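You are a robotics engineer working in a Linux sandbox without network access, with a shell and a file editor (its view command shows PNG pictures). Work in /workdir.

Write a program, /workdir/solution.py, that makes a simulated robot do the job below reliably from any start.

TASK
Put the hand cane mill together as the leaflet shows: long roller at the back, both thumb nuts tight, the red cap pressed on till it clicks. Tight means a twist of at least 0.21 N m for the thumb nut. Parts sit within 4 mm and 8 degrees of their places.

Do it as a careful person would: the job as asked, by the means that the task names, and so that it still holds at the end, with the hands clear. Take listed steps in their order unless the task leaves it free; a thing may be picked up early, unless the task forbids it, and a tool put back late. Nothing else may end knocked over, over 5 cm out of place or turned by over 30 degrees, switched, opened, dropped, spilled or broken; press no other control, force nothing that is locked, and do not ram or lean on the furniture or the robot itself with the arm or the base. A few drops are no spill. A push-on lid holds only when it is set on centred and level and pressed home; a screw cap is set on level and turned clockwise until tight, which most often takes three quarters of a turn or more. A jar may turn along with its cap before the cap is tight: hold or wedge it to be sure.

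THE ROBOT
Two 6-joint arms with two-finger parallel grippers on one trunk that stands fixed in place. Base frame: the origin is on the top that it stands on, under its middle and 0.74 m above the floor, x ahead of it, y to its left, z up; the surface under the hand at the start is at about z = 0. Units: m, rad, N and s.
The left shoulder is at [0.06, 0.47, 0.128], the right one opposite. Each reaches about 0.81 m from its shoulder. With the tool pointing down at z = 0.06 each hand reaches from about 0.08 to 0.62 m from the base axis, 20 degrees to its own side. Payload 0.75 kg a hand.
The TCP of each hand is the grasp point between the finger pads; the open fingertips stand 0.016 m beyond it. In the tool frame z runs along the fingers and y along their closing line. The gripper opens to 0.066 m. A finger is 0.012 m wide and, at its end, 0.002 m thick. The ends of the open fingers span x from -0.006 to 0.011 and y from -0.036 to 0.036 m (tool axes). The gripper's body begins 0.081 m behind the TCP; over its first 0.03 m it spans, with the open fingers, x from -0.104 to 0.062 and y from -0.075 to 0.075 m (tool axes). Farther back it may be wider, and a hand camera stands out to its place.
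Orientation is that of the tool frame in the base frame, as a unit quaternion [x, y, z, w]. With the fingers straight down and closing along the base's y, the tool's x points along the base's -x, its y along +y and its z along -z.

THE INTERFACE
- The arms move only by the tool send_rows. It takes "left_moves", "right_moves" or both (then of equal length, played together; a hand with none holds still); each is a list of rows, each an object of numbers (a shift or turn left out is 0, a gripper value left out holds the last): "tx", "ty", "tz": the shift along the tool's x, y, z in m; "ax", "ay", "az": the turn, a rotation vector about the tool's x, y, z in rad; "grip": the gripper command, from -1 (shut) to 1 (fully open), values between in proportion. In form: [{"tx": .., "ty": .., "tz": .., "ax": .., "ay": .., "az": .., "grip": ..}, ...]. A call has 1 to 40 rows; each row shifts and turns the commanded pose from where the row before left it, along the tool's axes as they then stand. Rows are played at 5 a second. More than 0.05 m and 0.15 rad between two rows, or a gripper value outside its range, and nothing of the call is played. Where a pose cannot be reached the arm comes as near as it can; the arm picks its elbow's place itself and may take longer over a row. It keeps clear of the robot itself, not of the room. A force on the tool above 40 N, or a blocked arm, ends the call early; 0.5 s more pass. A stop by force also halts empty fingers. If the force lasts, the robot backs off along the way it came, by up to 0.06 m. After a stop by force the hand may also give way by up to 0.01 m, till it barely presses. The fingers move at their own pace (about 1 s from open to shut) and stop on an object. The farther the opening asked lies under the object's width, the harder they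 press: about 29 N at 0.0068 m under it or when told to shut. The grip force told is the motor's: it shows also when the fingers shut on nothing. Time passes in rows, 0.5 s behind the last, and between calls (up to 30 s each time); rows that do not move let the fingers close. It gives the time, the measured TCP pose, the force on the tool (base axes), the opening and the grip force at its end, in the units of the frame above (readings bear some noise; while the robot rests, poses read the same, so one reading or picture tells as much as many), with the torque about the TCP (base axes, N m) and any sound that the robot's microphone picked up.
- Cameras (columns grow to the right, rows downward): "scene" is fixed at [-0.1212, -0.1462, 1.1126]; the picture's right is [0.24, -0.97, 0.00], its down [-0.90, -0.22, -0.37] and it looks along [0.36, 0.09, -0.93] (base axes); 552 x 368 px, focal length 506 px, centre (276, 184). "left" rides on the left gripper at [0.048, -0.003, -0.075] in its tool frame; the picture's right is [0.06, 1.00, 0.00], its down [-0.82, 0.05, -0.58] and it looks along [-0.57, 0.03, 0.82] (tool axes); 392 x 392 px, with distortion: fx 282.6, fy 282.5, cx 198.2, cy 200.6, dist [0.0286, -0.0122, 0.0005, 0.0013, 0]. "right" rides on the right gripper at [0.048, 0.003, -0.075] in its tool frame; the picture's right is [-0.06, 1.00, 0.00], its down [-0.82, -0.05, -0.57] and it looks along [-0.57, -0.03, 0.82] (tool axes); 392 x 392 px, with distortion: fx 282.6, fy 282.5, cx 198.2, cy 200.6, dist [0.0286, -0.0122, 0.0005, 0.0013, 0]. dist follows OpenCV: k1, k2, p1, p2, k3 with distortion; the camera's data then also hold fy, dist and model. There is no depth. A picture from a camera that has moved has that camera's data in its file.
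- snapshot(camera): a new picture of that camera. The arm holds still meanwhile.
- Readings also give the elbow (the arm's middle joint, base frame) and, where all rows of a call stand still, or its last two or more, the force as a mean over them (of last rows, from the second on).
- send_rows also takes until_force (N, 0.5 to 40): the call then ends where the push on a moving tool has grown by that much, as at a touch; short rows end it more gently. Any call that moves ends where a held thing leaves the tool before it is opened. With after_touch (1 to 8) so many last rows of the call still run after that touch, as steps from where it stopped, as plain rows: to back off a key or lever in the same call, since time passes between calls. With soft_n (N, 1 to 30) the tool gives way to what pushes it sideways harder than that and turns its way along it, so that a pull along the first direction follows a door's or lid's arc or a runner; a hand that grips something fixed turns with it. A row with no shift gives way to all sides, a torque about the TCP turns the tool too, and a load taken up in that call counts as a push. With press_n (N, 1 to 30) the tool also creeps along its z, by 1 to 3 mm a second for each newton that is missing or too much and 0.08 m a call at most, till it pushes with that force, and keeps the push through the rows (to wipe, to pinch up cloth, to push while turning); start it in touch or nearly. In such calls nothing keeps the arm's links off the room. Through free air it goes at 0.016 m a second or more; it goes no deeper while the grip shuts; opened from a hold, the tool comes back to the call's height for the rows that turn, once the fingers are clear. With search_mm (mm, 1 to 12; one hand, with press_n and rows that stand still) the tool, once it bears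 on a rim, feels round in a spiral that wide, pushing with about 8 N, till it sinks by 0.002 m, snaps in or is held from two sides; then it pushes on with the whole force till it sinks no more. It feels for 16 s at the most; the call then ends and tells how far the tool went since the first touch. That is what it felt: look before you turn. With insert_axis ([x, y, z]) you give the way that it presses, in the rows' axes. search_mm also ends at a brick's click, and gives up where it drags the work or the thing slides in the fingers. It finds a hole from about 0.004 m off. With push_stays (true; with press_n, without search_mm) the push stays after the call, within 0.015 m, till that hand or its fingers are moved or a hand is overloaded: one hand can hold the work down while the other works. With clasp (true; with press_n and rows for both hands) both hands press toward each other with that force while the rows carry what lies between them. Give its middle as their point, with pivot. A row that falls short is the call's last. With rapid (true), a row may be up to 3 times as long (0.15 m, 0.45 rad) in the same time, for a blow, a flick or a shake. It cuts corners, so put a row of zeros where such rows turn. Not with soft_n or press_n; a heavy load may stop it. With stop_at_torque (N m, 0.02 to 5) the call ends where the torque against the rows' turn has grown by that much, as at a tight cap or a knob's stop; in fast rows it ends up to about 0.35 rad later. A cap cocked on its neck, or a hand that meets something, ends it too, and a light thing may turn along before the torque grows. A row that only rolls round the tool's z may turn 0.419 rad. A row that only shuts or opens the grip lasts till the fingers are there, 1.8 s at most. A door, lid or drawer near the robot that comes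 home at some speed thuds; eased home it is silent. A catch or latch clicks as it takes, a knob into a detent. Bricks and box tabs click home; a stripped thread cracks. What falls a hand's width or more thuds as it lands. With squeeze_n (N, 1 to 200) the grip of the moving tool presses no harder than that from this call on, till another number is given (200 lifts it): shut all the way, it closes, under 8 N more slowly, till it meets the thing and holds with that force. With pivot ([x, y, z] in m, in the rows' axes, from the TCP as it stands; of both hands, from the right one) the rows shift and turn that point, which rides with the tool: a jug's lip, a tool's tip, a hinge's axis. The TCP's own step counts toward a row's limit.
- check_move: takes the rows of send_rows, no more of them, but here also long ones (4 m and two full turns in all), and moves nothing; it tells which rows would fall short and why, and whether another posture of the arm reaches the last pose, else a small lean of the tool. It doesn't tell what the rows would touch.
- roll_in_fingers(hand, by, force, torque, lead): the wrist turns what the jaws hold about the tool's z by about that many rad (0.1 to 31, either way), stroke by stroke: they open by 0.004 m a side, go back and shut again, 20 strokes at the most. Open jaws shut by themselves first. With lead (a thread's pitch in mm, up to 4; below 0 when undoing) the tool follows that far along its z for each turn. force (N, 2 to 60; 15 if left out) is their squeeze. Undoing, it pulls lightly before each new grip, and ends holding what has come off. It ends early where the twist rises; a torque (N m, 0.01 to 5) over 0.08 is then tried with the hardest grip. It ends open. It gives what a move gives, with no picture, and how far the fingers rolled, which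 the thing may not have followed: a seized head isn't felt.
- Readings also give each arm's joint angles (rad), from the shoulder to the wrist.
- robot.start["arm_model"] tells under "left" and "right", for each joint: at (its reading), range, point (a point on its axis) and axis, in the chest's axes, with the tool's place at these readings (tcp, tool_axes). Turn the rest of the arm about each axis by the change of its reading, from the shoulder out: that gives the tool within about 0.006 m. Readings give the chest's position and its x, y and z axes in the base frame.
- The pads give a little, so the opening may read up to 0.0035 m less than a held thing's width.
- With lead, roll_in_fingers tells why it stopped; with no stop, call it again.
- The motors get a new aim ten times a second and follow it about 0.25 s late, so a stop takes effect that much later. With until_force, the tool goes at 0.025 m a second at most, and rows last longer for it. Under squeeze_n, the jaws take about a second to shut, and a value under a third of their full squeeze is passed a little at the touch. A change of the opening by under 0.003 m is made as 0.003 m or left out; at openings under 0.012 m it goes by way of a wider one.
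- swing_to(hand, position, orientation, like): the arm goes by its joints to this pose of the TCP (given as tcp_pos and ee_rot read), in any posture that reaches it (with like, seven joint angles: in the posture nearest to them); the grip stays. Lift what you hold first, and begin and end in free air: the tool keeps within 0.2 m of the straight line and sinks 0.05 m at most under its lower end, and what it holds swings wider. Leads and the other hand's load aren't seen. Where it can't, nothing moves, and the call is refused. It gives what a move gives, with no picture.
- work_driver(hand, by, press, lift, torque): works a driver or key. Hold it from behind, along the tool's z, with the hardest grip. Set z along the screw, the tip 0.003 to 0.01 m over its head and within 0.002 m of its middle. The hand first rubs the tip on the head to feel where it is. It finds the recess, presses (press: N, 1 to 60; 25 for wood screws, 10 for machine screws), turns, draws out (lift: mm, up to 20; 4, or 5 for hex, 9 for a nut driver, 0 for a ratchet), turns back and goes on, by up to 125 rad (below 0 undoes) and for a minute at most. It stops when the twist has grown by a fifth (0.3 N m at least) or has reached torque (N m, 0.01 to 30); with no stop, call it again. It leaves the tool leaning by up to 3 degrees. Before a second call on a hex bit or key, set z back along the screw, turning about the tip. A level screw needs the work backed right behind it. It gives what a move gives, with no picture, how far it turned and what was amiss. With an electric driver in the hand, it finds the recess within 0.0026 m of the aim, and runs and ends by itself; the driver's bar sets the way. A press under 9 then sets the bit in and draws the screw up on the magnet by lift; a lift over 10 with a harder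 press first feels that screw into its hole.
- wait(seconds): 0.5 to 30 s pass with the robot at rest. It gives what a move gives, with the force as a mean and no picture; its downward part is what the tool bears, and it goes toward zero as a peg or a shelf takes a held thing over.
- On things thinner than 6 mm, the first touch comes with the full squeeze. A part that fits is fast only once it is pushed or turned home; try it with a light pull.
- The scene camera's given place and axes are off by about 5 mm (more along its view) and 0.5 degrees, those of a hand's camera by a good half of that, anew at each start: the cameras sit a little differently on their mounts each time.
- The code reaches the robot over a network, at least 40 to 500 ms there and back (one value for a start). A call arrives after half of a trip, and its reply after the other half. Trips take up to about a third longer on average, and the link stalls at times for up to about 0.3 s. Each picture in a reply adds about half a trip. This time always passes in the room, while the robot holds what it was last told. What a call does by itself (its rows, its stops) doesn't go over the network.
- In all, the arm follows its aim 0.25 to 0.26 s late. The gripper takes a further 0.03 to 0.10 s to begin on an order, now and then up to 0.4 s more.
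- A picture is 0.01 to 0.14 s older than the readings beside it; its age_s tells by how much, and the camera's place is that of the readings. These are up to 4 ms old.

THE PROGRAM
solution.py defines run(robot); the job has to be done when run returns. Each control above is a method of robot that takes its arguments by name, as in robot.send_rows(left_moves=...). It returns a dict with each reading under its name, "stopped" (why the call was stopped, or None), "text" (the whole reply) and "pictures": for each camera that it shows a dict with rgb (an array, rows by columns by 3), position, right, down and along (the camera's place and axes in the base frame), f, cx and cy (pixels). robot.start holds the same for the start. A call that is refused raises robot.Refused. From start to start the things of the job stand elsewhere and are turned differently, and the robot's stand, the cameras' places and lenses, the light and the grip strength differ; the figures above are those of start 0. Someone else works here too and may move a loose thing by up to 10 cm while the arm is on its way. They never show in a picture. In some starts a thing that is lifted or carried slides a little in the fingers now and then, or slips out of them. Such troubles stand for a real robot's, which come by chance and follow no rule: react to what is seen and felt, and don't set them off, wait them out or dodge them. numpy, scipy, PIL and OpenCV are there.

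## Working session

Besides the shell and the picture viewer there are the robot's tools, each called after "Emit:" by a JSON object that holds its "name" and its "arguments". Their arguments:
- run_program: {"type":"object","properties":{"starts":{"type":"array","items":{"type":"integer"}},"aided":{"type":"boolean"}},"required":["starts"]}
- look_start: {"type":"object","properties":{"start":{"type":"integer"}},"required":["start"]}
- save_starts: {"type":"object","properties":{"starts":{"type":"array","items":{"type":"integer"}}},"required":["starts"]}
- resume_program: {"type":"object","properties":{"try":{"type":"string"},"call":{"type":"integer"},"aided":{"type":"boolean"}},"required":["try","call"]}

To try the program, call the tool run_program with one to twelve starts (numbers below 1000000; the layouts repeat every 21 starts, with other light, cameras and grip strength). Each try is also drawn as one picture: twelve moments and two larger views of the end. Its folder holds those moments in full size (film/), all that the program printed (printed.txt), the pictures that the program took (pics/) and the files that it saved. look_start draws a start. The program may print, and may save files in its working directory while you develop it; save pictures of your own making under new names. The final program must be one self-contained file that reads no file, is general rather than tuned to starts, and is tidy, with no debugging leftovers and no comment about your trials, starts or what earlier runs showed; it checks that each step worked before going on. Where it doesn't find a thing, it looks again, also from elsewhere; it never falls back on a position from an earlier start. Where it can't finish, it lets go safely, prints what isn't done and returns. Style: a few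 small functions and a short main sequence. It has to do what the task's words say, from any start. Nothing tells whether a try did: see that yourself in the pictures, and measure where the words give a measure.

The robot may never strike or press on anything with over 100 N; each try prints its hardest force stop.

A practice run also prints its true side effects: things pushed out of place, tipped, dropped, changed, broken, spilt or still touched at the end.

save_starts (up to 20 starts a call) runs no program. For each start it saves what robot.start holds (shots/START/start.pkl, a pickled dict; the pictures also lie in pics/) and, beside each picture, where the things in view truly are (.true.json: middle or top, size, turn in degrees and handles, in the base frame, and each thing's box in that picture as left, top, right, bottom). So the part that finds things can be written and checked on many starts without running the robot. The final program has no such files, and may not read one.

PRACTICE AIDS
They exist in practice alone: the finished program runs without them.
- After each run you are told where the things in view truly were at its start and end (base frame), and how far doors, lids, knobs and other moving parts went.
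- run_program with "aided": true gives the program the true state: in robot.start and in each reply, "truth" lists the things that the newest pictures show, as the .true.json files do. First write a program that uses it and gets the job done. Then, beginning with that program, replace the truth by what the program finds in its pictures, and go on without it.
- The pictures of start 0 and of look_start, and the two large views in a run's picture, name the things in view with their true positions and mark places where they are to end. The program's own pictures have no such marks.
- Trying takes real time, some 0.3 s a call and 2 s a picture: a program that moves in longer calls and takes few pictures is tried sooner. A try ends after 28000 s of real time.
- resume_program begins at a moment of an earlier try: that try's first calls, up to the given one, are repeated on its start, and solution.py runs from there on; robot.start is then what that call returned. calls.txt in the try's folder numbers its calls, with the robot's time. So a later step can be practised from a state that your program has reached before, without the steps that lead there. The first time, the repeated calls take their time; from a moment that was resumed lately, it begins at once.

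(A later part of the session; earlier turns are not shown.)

View /tmp/a.png

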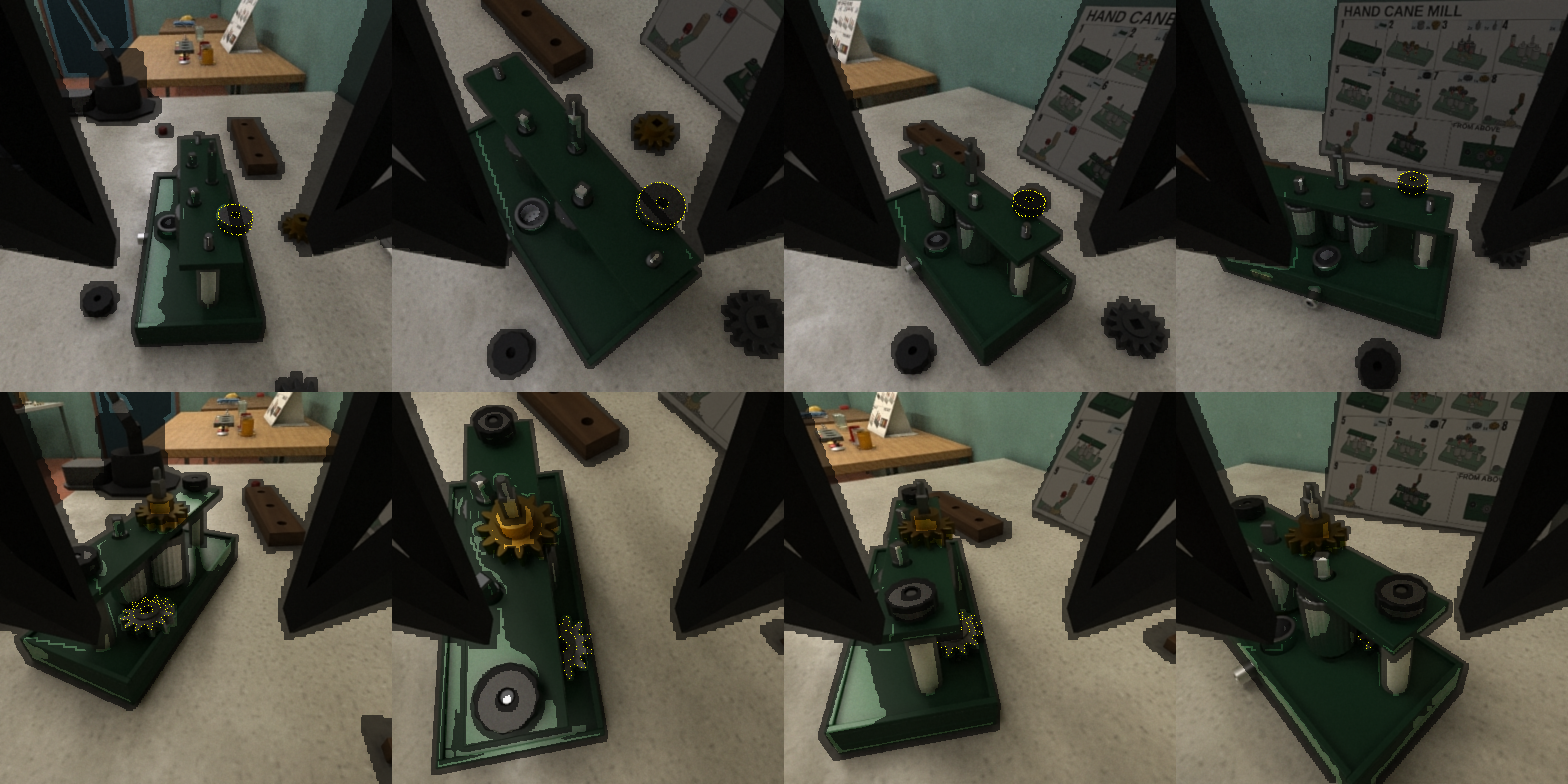

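```bash
cd /workdir; ls -la src dev | head -150; wc -l src/*.py
```

```text
dev:
total 26280
drwxr-xr-x 3 agent agent     4096 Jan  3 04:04 .
drwxr-xr-x 9 agent agent     4096 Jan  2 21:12 ..
-rw-r--r-- 1 agent agent      457 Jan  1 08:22 M.pkl
drwxr-xr-x 2 agent agent     4096 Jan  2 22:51 __pycache__
-rw-r--r-- 1 agent agent      712 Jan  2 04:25 allcal.py
-rw-r--r-- 1 agent agent      735 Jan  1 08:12 an1.py
-rw-r--r-- 1 agent agent     1285 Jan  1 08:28 an10.py
-rw-r--r-- 1 agent agent     1123 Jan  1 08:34 an11.py
-rw-r--r-- 1 agent agent      919 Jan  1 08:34 an12.py
-rw-r--r-- 1 agent agent      501 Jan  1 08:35 an13.py
-rw-r--r-- 1 agent agent     1140 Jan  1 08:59 an14.py
-rw-r--r-- 1 agent agent     1607 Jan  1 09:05 an15.py
-rw-r--r-- 1 agent agent     1327 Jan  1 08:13 an2.py
-rw-r--r-- 1 agent agent     2371 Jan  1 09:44 an20.py
-rw-r--r-- 1 agent agent      503 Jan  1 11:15 an21.py
-rw-r--r-- 1 agent agent     1157 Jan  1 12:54 an22.py
-rw-r--r-- 1 agent agent     1152 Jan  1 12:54 an23.py
-rw-r--r-- 1 agent agent     1679 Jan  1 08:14 an3.py
-rw-r--r-- 1 agent agent     1395 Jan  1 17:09 an30.py
-rw-r--r-- 1 agent agent     1151 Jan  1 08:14 an4.py
-rw-r--r-- 1 agent agent      610 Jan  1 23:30 an40.py
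-rw-r--r-- 1 agent agent     1219 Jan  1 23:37 an41.py
-rw-r--r-- 1 agent agent     2322 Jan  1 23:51 an42.py
-rw-r--r-- 1 agent agent      766 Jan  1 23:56 an43.py
-rw-r--r-- 1 agent agent      706 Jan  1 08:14 an5.py
-rw-r--r-- 1 agent agent     1742 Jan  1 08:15 an6.py
-rw-r--r-- 1 agent agent     1245 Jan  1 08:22 an7.py
-rw-r--r-- 1 agent agent     1376 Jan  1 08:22 an8.py
-rw-r--r-- 1 agent agent     2549 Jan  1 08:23 an9.py
-rw-r--r-- 1 agent agent     2066 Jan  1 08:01 base.py
-rw-r--r-- 1 agent agent      708 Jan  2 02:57 br.py
-rw-r--r-- 1 agent agent      364 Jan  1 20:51 build.py
-rw-r--r-- 1 agent agent      914 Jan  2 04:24 capcal.py
-rw-r--r-- 1 agent agent    88044 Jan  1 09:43 chk.pkl
-rw-r--r-- 1 agent agent      904 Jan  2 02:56 cl.py
-rw-r--r-- 1 agent agent     1342 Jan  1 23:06 cmp.py
-rwxr-xr-x 1 agent agent      474 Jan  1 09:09 d.sh
-rw-r--r-- 1 agent agent     2794 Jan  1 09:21 dims.py
-rw-r--r-- 1 agent agent     2549 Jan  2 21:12 dry.py
-rw-r--r-- 1 agent agent     1027 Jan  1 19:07 dry2.py
-rw-r--r-- 1 agent agent      715 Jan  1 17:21 dry3.py
-rw-r--r-- 1 agent agent      945 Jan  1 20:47 dry4.py
-rw-r--r-- 1 agent agent     1248 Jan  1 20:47 dry5.py
-rw-r--r-- 1 agent agent     3852 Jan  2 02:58 e2.py
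-rw-r--r-- 1 agent agent      287 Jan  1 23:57 ed.py
-rw-r--r-- 1 agent agent     1418 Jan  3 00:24 ends_data.py
-rw-r--r-- 1 agent agent      674 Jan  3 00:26 ends_show.py
-rw-r--r-- 1 agent agent     1334 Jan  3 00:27 ends_t1.py
-rw-r--r-- 1 agent agent      815 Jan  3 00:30 ends_t2.py
-rw-r--r-- 1 agent agent     2127 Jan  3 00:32 ends_t3.py
-rw-r--r-- 1 agent agent      895 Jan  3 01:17 ends_t4.py
-rw-r--r-- 1 agent agent     5642 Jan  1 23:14 exp_bush.py
-rw-r--r-- 1 agent agent     1335 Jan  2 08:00 exp_flats.py
-rw-r--r-- 1 agent agent     1722 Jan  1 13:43 exp_nut.py
-rw-r--r-- 1 agent agent     1034 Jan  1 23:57 exp_plate.py
-rw-r--r-- 1 agent agent     2420 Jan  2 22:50 exp_upturn.py
-rw-r--r-- 1 agent agent     1669 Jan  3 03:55 f1.py
-rw-r--r-- 1 agent agent      863 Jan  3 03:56 f2.py
-rw-r--r-- 1 agent agent      242 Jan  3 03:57 f3.py
-rw-r--r-- 1 agent agent     1141 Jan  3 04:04 f4.py
-rw-r--r-- 1 agent agent     3722 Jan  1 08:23 fing.pkl
-rw-r--r-- 1 agent agent     2345 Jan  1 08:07 footcal.py
-rw-r--r-- 1 agent agent     1098 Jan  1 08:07 footcal2.py
-rw-r--r-- 1 agent agent      585 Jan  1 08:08 footcal3.py
-rw-r--r-- 1 agent agent     2113 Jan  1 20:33 fr.py
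-rw-r--r-- 1 agent agent     1327 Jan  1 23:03 grips.py
-rw-r--r-- 1 agent agent      926 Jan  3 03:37 idx.py
-rw-r--r-- 1 agent agent      572 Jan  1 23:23 jt.py
-rw-r--r-- 1 agent agent      623 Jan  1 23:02 jt2.py
-rw-r--r-- 1 agent agent     1708 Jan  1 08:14 kin.py
-rwxr-xr-x 1 agent agent      305 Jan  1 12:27 l.sh
-rw-r--r-- 1 agent agent     1180 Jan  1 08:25 lay.py
-rw-r--r-- 1 agent agent     8376 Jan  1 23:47 lib.py
-rw-r--r-- 1 agent agent     4942 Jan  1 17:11 lib_old.py
-rw-r--r-- 1 agent agent 26217905 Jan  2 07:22 lying.pkl
-rw-r--r-- 1 agent agent     2203 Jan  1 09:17 m1.py
-rw-r--r-- 1 agent agent     2669 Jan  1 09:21 m2.py
-rw-r--r-- 1 agent agent     1544 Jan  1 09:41 m3.py
-rw-r--r-- 1 agent agent     2356 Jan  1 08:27 meas.py
-rw-r--r-- 1 agent agent      822 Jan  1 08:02 mont.py
-rw-r--r-- 1 agent agent     1557 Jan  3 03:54 n1.py
-rwxr-xr-x 1 agent agent      190 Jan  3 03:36 p.sh
-rw-r--r-- 1 agent agent      983 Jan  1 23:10 piv.py
-rw-r--r-- 1 agent agent      872 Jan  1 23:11 piv2.py
-rw-r--r-- 1 agent agent     1340 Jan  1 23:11 piv3.py
-rw-r--r-- 1 agent agent     1199 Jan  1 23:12 piv4.py
-rw-r--r-- 1 agent agent     1381 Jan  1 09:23 plantest.py
-rw-r--r-- 1 agent agent     1175 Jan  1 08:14 plot.py
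-rw-r--r-- 1 agent agent     3092 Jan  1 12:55 proto.py
-rw-r--r-- 1 agent agent     2491 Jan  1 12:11 proto2.py
-rw-r--r-- 1 agent agent      994 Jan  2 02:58 rec.py
-rw-r--r-- 1 agent agent     2411 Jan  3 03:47 replay.py
-rw-r--r-- 1 agent agent       78 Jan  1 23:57 resume.txt
-rwxr-xr-x 1 agent agent      328 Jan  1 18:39 s.sh
-rw-r--r-- 1 agent agent     5314 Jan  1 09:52 s2_bush.pkl
-rw-r--r-- 1 agent agent     4319 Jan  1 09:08 s2_cal.pkl
-rw-r--r-- 1 agent agent     5348 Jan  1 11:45 s2_plate.pkl
-rw-r--r-- 1 agent agent     5348 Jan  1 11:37 s2_roll.pkl
-rw-r--r-- 1 agent agent     5348 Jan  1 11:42 s2_spacer.pkl
-rw-r--r-- 1 agent agent     1219 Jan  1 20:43 sq.py
-rw-r--r-- 1 agent agent        6 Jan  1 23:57 steps.txt
-rw-r--r-- 1 agent agent      799 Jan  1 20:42 stiff.py
-rw-r--r-- 1 agent agent      101 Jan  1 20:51 stub.sh
-rw-r--r-- 1 agent agent      831 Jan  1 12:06 studs.py
-rw-r--r-- 1 agent agent     1042 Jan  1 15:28 sv.py
-rw-r--r-- 1 agent agent      954 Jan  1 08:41 t1.py
-rw-r--r-- 1 agent agent      416 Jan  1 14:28 t10.py
-rw-r--r-- 1 agent agent     1055 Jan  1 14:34 t11.py
-rw-r--r-- 1 agent agent      560 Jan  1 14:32 t12.py
-rw-r--r-- 1 agent agent     1400 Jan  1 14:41 t13.py
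-rw-r--r-- 1 agent agent     1974 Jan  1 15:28 t14.py
-rw-r--r-- 1 agent agent      351 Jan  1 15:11 t15.py
-rw-r--r-- 1 agent agent      463 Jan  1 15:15 t16.py
-rw-r--r-- 1 agent agent      607 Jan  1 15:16 t17.py
-rw-r--r-- 1 agent agent      949 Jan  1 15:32 t18.py
-rw-r--r-- 1 agent agent     1702 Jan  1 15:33 t19.py
-rw-r--r-- 1 agent agent     2012 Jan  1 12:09 t2.py
-rw-r--r-- 1 agent agent      575 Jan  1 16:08 t20.py
-rw-r--r-- 1 agent agent     1229 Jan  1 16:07 t21.py
-rw-r--r-- 1 agent agent     1280 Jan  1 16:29 t22.py
-rw-r--r-- 1 agent agent      806 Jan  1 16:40 t23.py
-rw-r--r-- 1 agent agent     1096 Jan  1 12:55 t3.py
-rw-r--r-- 1 agent agent     1200 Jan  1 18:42 t30.py
-rw-r--r-- 1 agent agent     1348 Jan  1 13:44 t4.py
-rw-r--r-- 1 agent agent      652 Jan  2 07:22 t40.py
-rw-r--r-- 1 agent agent      779 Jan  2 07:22 t41.py
-rw-r--r-- 1 agent agent      510 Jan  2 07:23 t42.py
-rw-r--r-- 1 agent agent      754 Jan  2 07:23 t43.py
-rw-r--r-- 1 agent agent      675 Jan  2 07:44 t44.py
-rw-r--r-- 1 agent agent     1174 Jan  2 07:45 t45.py
-rw-r--r-- 1 agent agent     1491 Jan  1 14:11 t5.py
-rw-r--r-- 1 agent agent     1259 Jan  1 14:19 t6.py
-rw-r--r-- 1 agent agent     1061 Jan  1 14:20 t7.py
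-rw-r--r-- 1 agent agent     2972 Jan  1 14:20 t8.py
-rw-r--r-- 1 agent agent     2440 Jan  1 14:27 t9.py
-rw-r--r-- 1 agent agent      825 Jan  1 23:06 tt.py
-rw-r--r-- 1 agent agent    13164 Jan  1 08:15 vis.py

src:
total 124
drwxr-xr-x 2 agent agent  4096 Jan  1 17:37 .
drwxr-xr-x 9 agent agent  4096 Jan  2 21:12 ..
-rw-r--r-- 1 agent agent  2071 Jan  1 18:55 a_geometry.py
-rw-r--r-- 1 agent agent  7887 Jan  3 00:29 b_shapes.py
-rw-r--r-- 1 agent agent  6845 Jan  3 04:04 c_parts.py
-rw-r--r-- 1 agent agent 10763 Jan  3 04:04 d_vision.py
-rw-r--r-- 1 agent agent 11056 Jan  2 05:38 e_arm.py
-rw-r--r-- 1 agent agent  7923 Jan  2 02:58 f_bench.py
    83 src/a_geometry.py
   167 src/b_shapes.py
   102 src/c_parts.py
   191 src/d_vision.py
   219 src/e_arm.py
   188 src/f_bench.py
   192 src/g_finding.py
   194 src/h_explore.py
   135 src/i_plan.py
   341 src/j_hands.py
   263 src/k_job.py
  2075 total
```

```bash
cd /workdir; cat src/a_geometry.py src/b_shapes.py src/c_parts.py src/d_vision.py
```

```text
"""Puts the hand cane mill together. Lengths are in mm, angles in rad, poses are 4 x 4 matrices."""
import copy
import itertools
from collections import namedtuple
from contextlib import contextmanager, suppress
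from functools import cached_property, lru_cache, partial

import cv2
import numpy as np
from scipy.optimize import least_squares, linear_sum_assignment
from scipy.spatial import ConvexHull
from scipy.spatial.transform import Rotation

DEG = np.pi / 180
inv, norm = np.linalg.inv, np.linalg.norm


class Trouble(Exception):
    """A step did not go as planned."""


class Lost(Exception):
    """The job can't be finished."""


# ---------------------------------------------------------------- poses

def frame(shift=(0, 0, 0), turn=(0, 0, 0)):
    pose = np.eye(4)
    pose[:3, :3] = cv2.Rodrigues(np.array(turn, float))[0]
    pose[:3, 3] = shift
    return pose


def spin(angle, at=(0, 0, 0)):
    return frame(at, (0, 0, angle))


def turns(pose, step, end=360):
    return [pose @ spin(angle * DEG) for angle in np.arange(0, end, step)]


def above(pose, height):
    return frame((0, 0, height)) @ pose


def apply(pose, points):
    return np.asarray(points) @ pose[:3, :3].T + pose[:3, 3]


def nudge(step):
    return frame(step[:3], step[3:])


def gap(a, b):
    """The shift and turn, in a's axes, that lead from pose a to pose b."""
    step = inv(a) @ b
    return np.r_[step[:3, 3], Rotation.from_matrix(step[:3, :3]).as_rotvec()]


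def wrap(angle, period=2 * np.pi):
    return (angle + period / 2) % period - period / 2


def yaw_of(pose):
    return np.arctan2(pose[1, 0] - pose[0, 1], pose[0, 0] + pose[1, 1])


def tilt_of(pose):
    return np.arccos(np.clip(pose[2, 2], -1, 1))


def length(vectors):
    return np.sqrt(np.einsum('...i,...i', vectors, vectors))


def unit(vectors):
    return vectors / (length(vectors)[..., None] + 1e-12)


def tool_axes(heading, lean):
    """Fingers down, leaning toward the heading, closing across it; the camera is on the rear side."""
    return spin(heading) @ frame(turn=(0, np.pi - lean, 0))


# ---------------------------------------------------------------- shapes

ANY, DARK, LIGHT, GREEN, BRASS, RED, UNSEEN = range(7)
COLOUR_STEPS = np.array([[0, 0, 0], [-.58, -.58, -.58], [.58, .58, .58], [-1, 1.2, -.2], [.8, .4, -1.2],
                         [1.2, -.8, -.4]], np.float32)


def bounds(points):
    middle = (points.min(0) + points.max(0)) / 2
    return middle, norm(points - middle, axis=1).max()


class Solid:
    """A convex body. Its cue tells how its colour differs from what lies behind it."""

    def __init__(self, points, cue=ANY):
        self.points, self.cue = np.array(points, float), cue
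        hull = ConvexHull(self.points)
        self.planes = np.unique(hull.equations.round(5), axis=0)
        faces, edges = hull.equations[:, :3], []
        for i, k in itertools.product(range(len(faces)), range(3)):
            j = hull.neighbors[i, k]
            if j > i and faces[i] @ faces[j] < 0.9999:
                a, b = self.points[np.delete(hull.simplices[i], k)]
                forward = np.cross(faces[i], faces[j]) @ (b - a) > 0
                edges.append([a, b, faces[i], faces[j]] if forward else [b, a, faces[i], faces[j]])
        self.edges = np.array(edges)
        self.middle, self.radius = bounds(self.points)

    def moved(self, pose):
        twin = copy.copy(self)
        twin.points, twin.middle, twin.planes = apply(pose, self.points), apply(pose, self.middle), self.planes @ inv(pose)
        twin.edges = self.edges @ pose[:3, :3].T + np.outer([1, 1, 0, 0], pose[:3, 3])
        return twin

    def contour(self, eye):
        """The edges that bound the body as seen from the eye, all running the same way round."""
        front = ((eye - self.edges[:, :1]) * self.edges[:, 2:]).sum(2) > 0
        return np.concatenate([self.edges[front[:, 0] & ~front[:, 1], :2],
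                               self.edges[front[:, 1] & ~front[:, 0], 1::-1]])

    def hides(self, eye, points, pad):
        rate = self.planes[:, :3] @ (points - eye).T + 1e-9
        cross = (pad - self.planes @ np.r_[eye, 1])[:, None] / rate
        return np.where(rate < 0, cross, 0).max(0).clip(0) < np.where(rate > 0, cross, 1).min(0).clip(None, 1)

    def distance(self, points):
        return (self.planes[:, :3] @ points.T + self.planes[:, 3:]).max(0)


class Shape:
    """Solids, with marks on and under them (closed lines such as the mouths of holes) and skins that only give contours."""

    def __init__(self, *solids, marks=(), under=(), skins=()):
        self.solids, self.marks, self.skins = solids, marks, skins
        self.under = [(loop[::-1], cue) for loop, cue in under]
        self.drawn = [solid for solid in (*solids, *skins) if solid.cue != UNSEEN]
        self.points = np.vstack([solid.points for solid in solids])
        self.middle, self.radius = bounds(self.points)
        self.height, self.core = self.points[:, 2].max(), max(solids, key=lambda solid: solid.radius).middle

    @cached_property
    def cloud(self):
        """Points along all edges, a few millimetres apart."""
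        points = np.vstack([np.linspace(a, b, int(norm(b - a) / 4) + 2)
                            for solid in self.solids for a, b in solid.edges[:, :2]])
        return points[np.unique(np.round(points / 3), axis=0, return_index=True)[1]]

    def hides(self, eye, points, pad):
        hidden, rays = np.zeros(len(points), bool), unit(points - eye)
        for solid in self.solids:
            ahead = solid.middle - eye
            near = ~hidden & (ahead @ ahead - (rays @ ahead) ** 2 < (solid.radius + 1) ** 2)
            if near.any():
                hidden[near] = solid.hides(eye, points[near], pad)
        return hidden

    def distance(self, points):
        return np.min([solid.distance(points) for solid in self.solids], 0)

    def outline(self, eye, step):
        """Points on the edges that show from the eye, with their directions and cues."""
        lines = [(solid.contour(eye), solid.cue) for solid in self.drawn]
        solid_count = sum(len(ends) for ends, _ in lines)
        lines += [(np.stack([loop, np.roll(loop, -1, 0)], 1), cue) for loop, cue in (*self.marks, *self.under * int(eye[2] < 0))]
        ends = np.concatenate([ends for ends, _ in lines])
        cues = np.concatenate([np.full(len(ends), cue) for ends, cue in lines])
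        run = ends[:, 1] - ends[:, 0]
        reached = np.cumsum(norm(run, axis=1))
        marks = np.arange(step / 2, reached[-1], step)
        i = np.searchsorted(reached, marks)
        along = unit(run[i])
        points = ends[i, 1] - along * (reached[i] - marks)[:, None]
        beside = points + 0.2 * unit(np.cross(points - eye, along))
        inner = (i < solid_count) & self.hides(eye, 3 * beside - 2 * eye, 0)
        shown = ~self.hides(eye, np.where((i < solid_count)[:, None], beside, points), -0.1)
        return points[shown], along[shown], np.where(inner, ANY, cues[i])[shown]


def merged(parts):
    """One shape made of several, given as (shape, pose)."""
    return Shape(*[solid.moved(pose) for shape, pose in parts for solid in shape.solids],
                 marks=[(apply(pose, loop), cue) for shape, pose in parts for loop, cue in shape.marks],
                 skins=[skin.moved(pose) for shape, pose in parts for skin in shape.skins])


def resting(shape, attitude, spot):
    """The pose, turned like the attitude, in which a shape has its core over a spot and its lowest point as high."""
    under = np.r_[apply(attitude, shape.core)[:2], apply(attitude, shape.points)[:, 2].min()]
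    return frame(spot - under) @ attitude


def end_for_end(shape, pose):
    return pose @ frame(shape.core, (0, np.pi, 0)) @ frame(-shape.core)


def circle(radius, z, x=0, y=0, sides=40):
    angles = np.arange(sides) * 2 * np.pi / sides
    return np.c_[x + radius * np.cos(angles), y + radius * np.sin(angles), np.full(sides, z)]


def square(side, z):
    return np.array([[1, 1, 0], [-1, 1, 0], [-1, -1, 0], [1, -1, 0]]) * side / 2 + [0, 0, z]


def rod(*rings, at=(0, 0), cue=ANY):
    """A round body through rings given as (radius, height)."""
    return Solid(np.vstack([circle(radius, z, *at) for radius, z in rings]), cue)


def box(xs, ys, zs, cue=ANY):
    return Solid(list(itertools.product(xs, ys, zs)), cue)


FINGER = [(-1.7, 8.2, -0.06, 1.65, 16.1), (-14.8, 15.4, 3.6, 17.6, -20), (-26, 21, 6.6, 32, -50), (-16, 16, 9, 38, -81)]


def fingers(width, sections=FINGER):
    """Both fingers, from their cross-sections: the spans in x and y at each z."""
    return [Solid([(x, side * (width / 2 + y), z) for *spans, z in sections
                   for x, y in itertools.product(spans[:2], spans[2:])], DARK) for side in (-1, 1)]


HAND_BODY = (box((-30, 30), (-75, 75), (-108, -81)), box((30, 62), (-13, 13), (-100, -72)),
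             box((-114, -30), (-23, 23), (-142, -98)), box((-42, 25), (-35, 35), (-235, -108)))
UPPER_ARM = Shape(box((-25, 30), (-35, 35), (130, 330)), box((-25, 90), (-45, 45), (265, 335)))
FOREARM = Shape(box((-28, 28), (-40, 40), (0, 320)))


@lru_cache
def hand(width):
    return Shape(*fingers(width), *HAND_BODY)


def clearance(movers, obstacles):
    """The least distance between two sets of (shape, pose), up to 30; the table counts too."""
    least, middles = 30, np.array([apply(place, other.middle) for other, place in obstacles])
    for shape, pose in movers:
        corners, back = apply(pose, shape.points), inv(pose)
        least = min(least, corners[:, 2].min() + 8)
        for (other, place), apart in zip(obstacles, shape.distance(apply(back, middles))):
            if apart < other.radius + least and other.distance(apply(inv(place) @ pose, [shape.middle]))[0] < shape.radius + least:
                least = min(least, shape.distance(apply(back @ place, other.cloud)).min(),
                            other.distance(apply(inv(place), corners)).min())
    return least


# ---------------------------------------------------------------- the mill's parts

FLOOR = 30
BEARINGS = [(0, 22.6), (-39.85, -0.45), (39.85, -0.45)]
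STUDS = [(-105.3, 11.25), (105.3, 11.25)]
CUP_SEAT = (0, -33)
PLATE_Y = 11.4


def roller(top, *extra):
    return Shape(rod((6.5, 0), (7.5, 1), (7.5, 17)), rod((21.3, 17), (22, 17.7), (22, 73.7), (21.3, 74.4)),
                 rod((7.5, 74.4), (7.5, 88.6)), Solid(np.r_[square(9.9, 88.6), square(9.9, top - 1), square(8, top)]), *extra,
                 marks=[(circle(21.3, 74.4), ANY), (circle(21.3, 17), ANY)])


def gear(top):
    flank = [(18, 2.7), (20.5, 2.6), (23, 2.1), (25.9, 0.8)]
    tooth = [(r, -w, 11.8) for r, w in flank] + [(r, w, 11.8) for r, w in flank[::-1]]
    teeth = np.vstack([apply(spin(k * 30 * DEG), tooth) for k in range(12)])
    blades = [box((18, 25.5), (-0.8, 0.8), (0, 11.8), UNSEEN).moved(spin(k * 30 * DEG)) for k in range(12)]
    return Shape(rod((18, 0), (18, 11.8), cue=UNSEEN), rod((13, 11.8), (13, top)), *blades,
                 marks=[(teeth, ANY), (square(10.5, top), DARK)], under=[(teeth * [1, 1, 0], ANY), (square(10.5, 0), DARK)])


def faces(height, marks, under=()):
    """A shape of which only the marks show, on the face that is toward the eye."""
    return Shape(rod((14, 0), (14, height), cue=UNSEEN), rod((1, 5), (1, 6)), marks=marks, under=under)


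SHAPES = {
    'foot': Shape(box((-134.9, 134.9), (-60.9, 60.9), (3.6, FLOOR), UNSEEN),
                  *[box((-134.9, 134.9), (y * 56.2, y * 60.9), (FLOOR, 35), UNSEEN) for y in (-1, 1)],
                  *[box((x * 130.2, x * 134.9), (-60.9, 60.9), (FLOOR, 35), UNSEEN) for x in (-1, 1)],
                  *[rod((3.9, FLOOR), (3.9, 120), (2.9, 121), at=stud) for stud in STUDS],
                  skins=[box((-134.9, 134.9), (-60.9, 60.9), (3.6, 35), GREEN)],
                  marks=[(circle(11.3, FLOOR, *at), DARK) for at in BEARINGS]
                  + [(circle(17.2, FLOOR, *CUP_SEAT), DARK)]),
    'bush': Shape(rod((10.2, 0), (11, .8), (11, 13.5), cue=BRASS), rod((16, 13.5), (16, 21.9), (15.4, 22.5), cue=BRASS),
                  marks=[(circle(9.2, 22.5), ANY), (circle(15.7, 22.3), ANY)], under=[(circle(8, 0), ANY)]),
    'cup': Shape(rod((14, 0), (16, 2), (16, 29.3), (15.3, 30)), marks=[(circle(12.9, 30), DARK)]),
    'short roller': roller(104),
    'long roller': roller(128.5, rod((3.4, 128.5), (3.4, 137.7), (1.8, 140))),
    'spacer': Shape(rod((11, 0), (11, 69)), marks=[(circle(11, 69), LIGHT), (circle(5, 69), DARK)],
                    under=[(circle(11, 0), ANY), (circle(5, 0), DARK)]),
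    'plate': Shape(box((-123, 123), (-27, 27), (0, 8), GREEN),
                   marks=[(circle(8.1, 8, x, y - PLATE_Y), ANY) for x, y in BEARINGS]
                   + [(circle(4.5, 8, x, y - PLATE_Y), ANY) for x, y in STUDS]),
    'nut': Shape(rod((11, 0), (11, 6), cue=DARK), rod((15.9, 6), (15.9, 16), cue=DARK),
                 marks=[(circle(4, 16), DARK), (circle(15.8, 16), DARK)], under=[(circle(4, 0), DARK)]),
    'gear': gear(15),
    'drive gear': gear(24),
    'crank': Shape(rod((14, 0), (14, 16), cue=GREEN), box((-7.5, 7.5), (0, 86), (0, 6.5), GREEN),
                   rod((7.3, 6.5), (10.8, 14), (10.8, 58), (7.9, 63), at=(0, 76.5), cue=BRASS),
                   marks=[(square(10.4, 16), DARK)]),
    'cap': Shape(rod((10.85, 0), (10.85, 13.5), (8.1, 17), cue=RED), under=[(circle(3.6, 0), DARK)]),
    'rack': Shape(box((-118, 118), (-29, 29), (0, 19), BRASS), marks=[(circle(8.6, 19, x), DARK) for x in (-82, 0, 82)]),
    'plate rest': Shape(box((-95, 95), (-38, 38), (0, 8))),
    'leaflet': Shape(Solid([(x, y, z) for x, z in ((0, 0), (140, 275), (170, 0)) for y in (-210, 210)], UNSEEN),
                     marks=[(np.array([(-1, 210, 0), (-1, -210, 0), (139, -210, 275), (139, 210, 275)]), ANY)]),
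    'wall': Shape(box((0, 100), (-800, 800), (0, 600))),
    'unexplored table': Shape(box((-100, 800), (-800, 800), (0, 135))),
    'unexplored back': Shape(box((540, 800), (-800, 800), (135, 600))),
}

# How a part is held: its width there, how far down the fingertips go, the hand's headings, and whether on flats.
Hold = namedtuple('Hold', 'width tips headings flats', defaults=(range(0, 360, 15), False))
HOLDS = {'cup': Hold(32, 19), 'bush': Hold(32, 16), 'spacer': Hold(22, 48), 'nut': Hold(32, 6), 'cap': Hold(22, 4),
         'short roller': Hold(10, 90, (0, 180, 90, 270), True), 'long roller': Hold(10, 108, (0, 180, 90, 270), True),
         'plate': Hold(54, 1, (0, 180), True), 'gear': Hold(52, 2.5, range(0, 360, 30)), 'drive gear': Hold(26, 14.5),
         'crank': Hold(28, 9.5, (0, 180, 15, 195, -15, 165, 30, 210, -30, 150))}
UPTURNED_HOLDS = {'cup': Hold(32, 19), 'bush': Hold(32, 1.5), 'nut': Hold(32, 2), 'cap': Hold(22, 6),
                  'gear': Hold(52, 5, range(0, 360, 30)), 'drive gear': Hold(52, 14, range(0, 360, 30))}
ROLLERS = 'short roller', 'long roller'

# How a thing is found: how many there are, its tint, the height that it stands at, and its turns in degrees.
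Kind = namedtuple('Kind', 'count tint height turns')
ROUND, ANY_TURN = [0], np.arange(0, 360, 7.5)
KINDS = {'leaflet': Kind(1, ANY, 0, range(-30, 31, 4)), 'foot': Kind(1, GREEN, 0, ANY_TURN),
         'plate': Kind(1, GREEN, 14, ANY_TURN), 'rack': Kind(1, BRASS, 0, ANY_TURN[:24]),
         'crank': Kind(1, GREEN, 0, ANY_TURN), 'drive gear': Kind(1, BRASS, 0, [0, 10, 20]),
         'bush': Kind(3, BRASS, 0, ROUND), 'cap': Kind(1, RED, 0, ROUND), 'nut': Kind(2, ANY, 0, ROUND),
         'gear': Kind(2, ANY, 0, [0, 10, 20]), 'cup': Kind(1, ANY, 0, ROUND), 'spacer': Kind(2, ANY, 0, ROUND),
         'long roller': Kind(1, ANY, 0, ROUND), 'short roller': Kind(2, ANY, 0, ROUND)}
MAY_LIE = {'spacer'}, {*ROLLERS}
RACK_FLOOR = 7

# The tilts, in degrees, at which a thing may come to rest after a fall, and the heights of the mill's flat tops over the table.
FALLEN = {**dict.fromkeys(UPTURNED_HOLDS, (0, 90, 180)), **dict.fromkeys(('spacer', *ROLLERS), (0, 90)),
          'bush': (0, 69, 90, 180), 'crank': (0, 90, -90)}
DECKS = 26.4, 103.4

# The marks that tell top from bottom on the parts whose outline is much the same either way up.
FACES = {'gear': faces(15, [(circle(13, 15), ANY), (square(10.5, 15), DARK)], [(square(10.5, 0), DARK)]),
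         'drive gear': faces(24, [(circle(13, 24), ANY), (square(10.5, 24), DARK)], [(square(10.5, 0), DARK)]),
         'nut': faces(16, [(circle(4, 16), DARK)], [(circle(4, 0), DARK)]),
         'cup': faces(30, [(circle(12.9, 30), DARK)]), 'cap': faces(17, [], [(circle(3.6, 0), DARK)])}

# A roller's flutes help to tell it from other things, though not to fix its place.
FLUTES = [(np.array([point, point + [0, 0, 45]]), ANY) for point in circle(22.1, 23, sides=8)]
LOOKS = SHAPES | {name: Shape(*SHAPES[name].solids, marks=SHAPES[name].marks + FLUTES) for name in ROLLERS}


# ---------------------------------------------------------------- fitting shapes to pictures

FAINT = 0.06
TINTS = {GREEN: 0.25, BRASS: 0.45, RED: 0.9}
Fit = namedtuple('Fit', 'pose quality count')


def camera_pose(picture):
    axes = np.array([picture['right'], picture['down'], picture['along']]).T
    return frame(np.array(picture['position']) * 1000, Rotation.from_matrix(axes).as_rotvec())


class View:
    """A picture, the pose of its camera, and the robot's parts, as (shape, pose), that may hide things in it."""

    def __init__(self, picture, camera, screens=()):
        self.image = picture['rgb'].astype(np.uint8)
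        self.size = np.array(self.image.shape[1::-1])
        self.focal = np.array([picture['f'], picture.get('fy', picture['f'])])
        self.centre = np.array([picture['cx'], picture['cy']]) - 0.5
        self.dist = np.array(picture.get('dist', np.zeros(5)), float)
        self.camera, self.screens = camera, [(shape, inv(camera) @ pose) for shape, pose in screens]
        self.arm = self.angles = self.blur = self.field = None
        self.kept = 1

    def pixels(self, points):
        local = apply(inv(self.camera), points)
        x, y = np.moveaxis(local[..., :2] / np.maximum(local[..., 2:], 1), -1, 0)
        r2, (k1, k2, p1, p2, _) = np.minimum(x * x + y * y, 1.5), self.dist
        gain = 1 + k1 * r2 + k2 * r2 * r2
        return np.stack([x * gain + 2 * p1 * x * y + p2 * (r2 + 2 * x * x),
                         y * gain + 2 * p2 * x * y + p1 * (r2 + 2 * y * y)], -1) * self.focal + self.centre

    def rays(self, pixels):
        flat = cv2.undistortPoints(((np.reshape(pixels, (-1, 1, 2)) - self.centre) / self.focal), np.eye(3), self.dist)
        return unit(np.c_[flat[:, 0], np.ones(len(flat))] @ self.camera[:3, :3].T)

    def frames(self, points):
        pixels = self.pixels(points)
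        return ((pixels > 2) & (pixels < self.size - 3)).all(1) & (apply(inv(self.camera), points)[:, 2] > 20)

    def sees(self, points, screens=()):
        eye, seen = self.camera[:3, 3], self.frames(points)
        for shape, pose in [*[(shape, self.camera @ pose) for shape, pose in self.screens], *screens]:
            back = inv(pose)
            seen[seen] = ~shape.hides(apply(back, eye), apply(back, points[seen] + 2 * unit(eye - points[seen])), 0.7)
        return seen

    def outline(self, shape, pose, spacing):
        """The shape's edge points, so many pixels apart: places, inward directions, inward pixel normals, cues."""
        eye = self.camera[:3, 3]
        points, along, cues = shape.outline(apply(inv(pose), eye), spacing * norm(apply(pose, shape.middle) - eye) / self.focal[0])
        points, along = apply(pose, points), along @ pose[:3, :3].T
        normals = unit(self.pixels(points + 0.1 * along) - self.pixels(points))[:, ::-1] * [1, -1]
        return points, unit(np.cross(along, points - eye)), normals, cues

    def edges(self, shape, pose, screens=(), spacing=3):
        """The part of the outline that shows: places, inward directions, pixels, inward pixel normals, cues."""
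        points, inward, normals, cues = self.outline(shape, pose, spacing)
        seen = self.sees(points, screens)
        return points[seen], inward[seen], self.pixels(points[seen]), normals[seen], cues[seen]

    def sample(self, pixels):
        pixels = pixels.astype(np.float32)
        return cv2.remap(self.image, pixels[..., 0], pixels[..., 1], cv2.INTER_LINEAR, borderMode=cv2.BORDER_REPLICATE) / np.float32(255)

    def softened(self, blur):
        return cv2.GaussianBlur(self.image / np.float32(255), (0, 0), blur)

    def contrast(self, pixels, normals, cues, span):
        """The colour step of the right kind at each offset along the normals."""
        line = pixels[:, None] + np.arange(-span - 2, span + 3)[:, None] * normals[:, None]
        side = (normals[:, ::-1] * [1, -1])[:, None]
        colours = sum(self.sample(line + k * side) for k in (-1, 0, 1)) / 3
        steps = (colours[:, 2:] - colours[:, :-2]) / (colours.mean((1, 2)) + 0.1)[:, None, None]
        return np.where(cues[:, None] > 0, (steps * COLOUR_STEPS[cues][:, None]).sum(2).clip(0), norm(steps, axis=2))

    def clear_of(self, screens):
        """1 at the pixels that are well clear of the robot's parts and the screens, else 0."""
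        pixels = np.mgrid[:self.size[1]:3, :self.size[0]:3][::-1].transpose(1, 2, 0) + 1.0
        far = self.camera[:3, 3] + 2000 * self.rays(pixels.clip(3, self.size - 4))
        return cv2.erode(cv2.resize(np.uint8(self.sees(far, screens)).reshape(pixels.shape[:2]), self.size), np.ones((7, 7)))

    @cached_property
    def free(self):
        return self.clear_of(())

    def without(self, screens, mill=None):
        """The same view with no edges where the screens are, and with none of the mill's own."""
        twin = copy.copy(self)
        twin.kept, twin.blur = self.clear_of(screens), None
        if mill:
            outline, (x, y) = np.zeros_like(twin.kept), self.edges(*mill, spacing=2)[2].round().astype(int).T
            outline[y, x] = 1
            twin.kept &= ~cv2.dilate(outline, np.ones((7, 7))) & ~cv2.erode(self.tinted(GREEN), np.ones((5, 5)))
        return twin

    def directions(self, blur):
        """For each pixel and cue, the direction of the edge there as x and y; without a cue, its angle is doubled."""
        if blur != self.blur:
            soft = np.log(self.softened(0.8) + 0.06)
            steps = cv2.Sobel(soft, -1, 1, 0, scale=0.25) + 1j * cv2.Sobel(soft, -1, 0, 1, scale=0.25)
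            signed = steps @ unit(COLOUR_STEPS[1:]).T
            energy = length(abs(steps))[..., None] ** 2
            layers = np.dstack([(steps ** 2).sum(2, keepdims=True) / (energy + FAINT ** 2),
                                signed * abs(signed) / (0.93 * abs(signed) ** 2 + 0.07 * energy + FAINT ** 2)])
            layers = cv2.GaussianBlur((layers * (self.free * self.kept)[..., None]).astype(np.complex64).view(np.float32), (0, 0), blur)
            layers[[0, -1]] = layers[:, [0, -1]] = 0
            self.blur, self.field = blur, (127 * layers).astype(np.int8).reshape(*layers.shape[:2], -1, 2)
        return self.field

    def support(self, pixels, normals, cues, blur):
        """Up to 1 where the picture has edges of the given kinds and directions; about 0 on chance ones."""
        x, y = np.moveaxis(np.clip(pixels + 0.5, 0, self.size - 1).astype(int), -1, 0)
        wanted = (normals @ [1, 1j]) ** np.where(cues > 0, 1, 2) / 127
        found = self.directions(blur)[y, x, cues]
        return found[..., 0] * wanted.real + found[..., 1] * wanted.imag

    def tinted(self, tint):
        return np.uint8(np.log(self.softened(1.3) + 0.03) @ COLOUR_STEPS[tint] > TINTS[tint]) * self.free

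    @cached_property
    def tints(self):
        """For each of the tints, the pixels that have it, with small holes filled."""
        return {tint: cv2.morphologyEx(self.tinted(tint), cv2.MORPH_CLOSE, np.ones((19, 19))) for tint in TINTS}

    def nearest_edges(self, pixels, normals, cues, span):
        """Offsets of the likeliest edges along the normals, and weights from 0 to 1."""
        contrast = self.contrast(pixels, normals, cues, span)
        a, b, c = contrast[:, :-2], contrast[:, 1:-1], contrast[:, 2:]
        offsets = np.arange(-span, span + 1) + np.clip(0.5 * (a - c) / np.minimum(a - 2 * b + c, -1e-6), -0.5, 0.5)
        strength = b * ((b >= a) & (b > c))
        best = np.arange(len(b)), (np.sqrt(strength) * np.exp(-0.8 * (offsets / span) ** 2)).argmax(1)
        return offsets[best], np.clip((strength[best] - 0.04) / 0.1, 0, 1)


def search(view, shape, pose, moves, count, screens=()):
    """The poses, among moves @ pose, at which the shape's outline meets the most edges."""
    points, _, _, normals, cues = view.edges(shape, pose, screens, 5)
    if len(points) < 8:
        return [pose]
    moved = points @ moves[:, :3, :3].transpose(0, 2, 1) + moves[:, None, :3, 3]
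    scores = view.support(view.pixels(moved), normals, cues, 1).mean(1)
    return moves[np.argsort(-scores)[:count]] @ pose


def slide(view, shape, pose, span, screens=()):
    """Shifts the pose across the picture to where its outline meets the most edges."""
    points, _, pixels, normals, cues = view.edges(shape, pose, screens, 4)
    if len(points) < 10:
        return pose
    reach = int(1.42 * span) + 1
    support = cv2.GaussianBlur(np.tanh(5 * view.contrast(pixels, normals, cues, reach)), (7, 1), 1)
    shifts = np.mgrid[-span:span + 1, -span:span + 1].reshape(2, -1).T
    columns = np.round(normals @ shifts.T).astype(int) + reach + 1
    score = np.take_along_axis(support, columns, 1).mean(0) - 0.03 * (norm(shifts, axis=1) / span) ** 2
    was, now = view.rays([pixels.mean(0), pixels.mean(0) + shifts[score.argmax()]])
    return frame((now - was) * norm(points.mean(0) - view.camera[:3, 3])) @ pose


def fit(views, shape, guess, sigma, about=None, start=None, spans=(5, 3, 2, 2), screens=()):
    """Fits a shape's edges to the views. The guess holds within sigma (three shifts and turns of frame about)."""
    about = frame(guess[:3, 3]) if about is None else about
    grip, pose = inv(guess) @ about, guess if start is None else start
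    prior = np.diag(1 / np.array(sigma, float) ** 2)
    for span in spans:
        here, rows = pose @ grip, []
        for view in views:
            points, inward, pixels, normals, cues = view.edges(shape, pose, screens)
            if len(points):
                offsets, weights = view.nearest_edges(pixels, normals, cues, span)
                gain = ((view.pixels(points + 0.1 * inward) - pixels) * normals).sum(1) / 0.1
                pull = gain[:, None] * inward @ here[:3, :3]
                rows.append(np.c_[pull, np.cross(apply(inv(here), points), pull), offsets, weights, 0.6 + 0.2 * abs(gain)])
        if sum(map(len, rows)) < 10:
            return Fit(pose, 0, 0)
        rows, step = np.vstack(rows), np.zeros(6)
        slopes, (offsets, weights, slack) = rows[:, :6], rows[:, 6:].T
        for scale in np.array([0.6, 0.35, 0.25, 0.25]) * span:
            trust = 0.25 * weights / (scale + (offsets - slopes @ step) ** 2 / scale) ** 2
            step = np.linalg.solve(slopes.T @ (trust[:, None] * slopes) + prior,
                                   slopes.T @ (trust * offsets) - prior @ gap(about, here))
        pose = here @ nudge(step) @ inv(grip)
    return Fit(pose, np.mean(weights * (abs(offsets - slopes @ step) < slack)), len(rows))


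def refit(view, shape, guess, span, sigma, screens):
    """Fits a shape to one view, in which it may be up to span pixels from the guess."""
    return fit([view], shape, guess, sigma, start=slide(view, shape, guess, span, screens), screens=screens)
```

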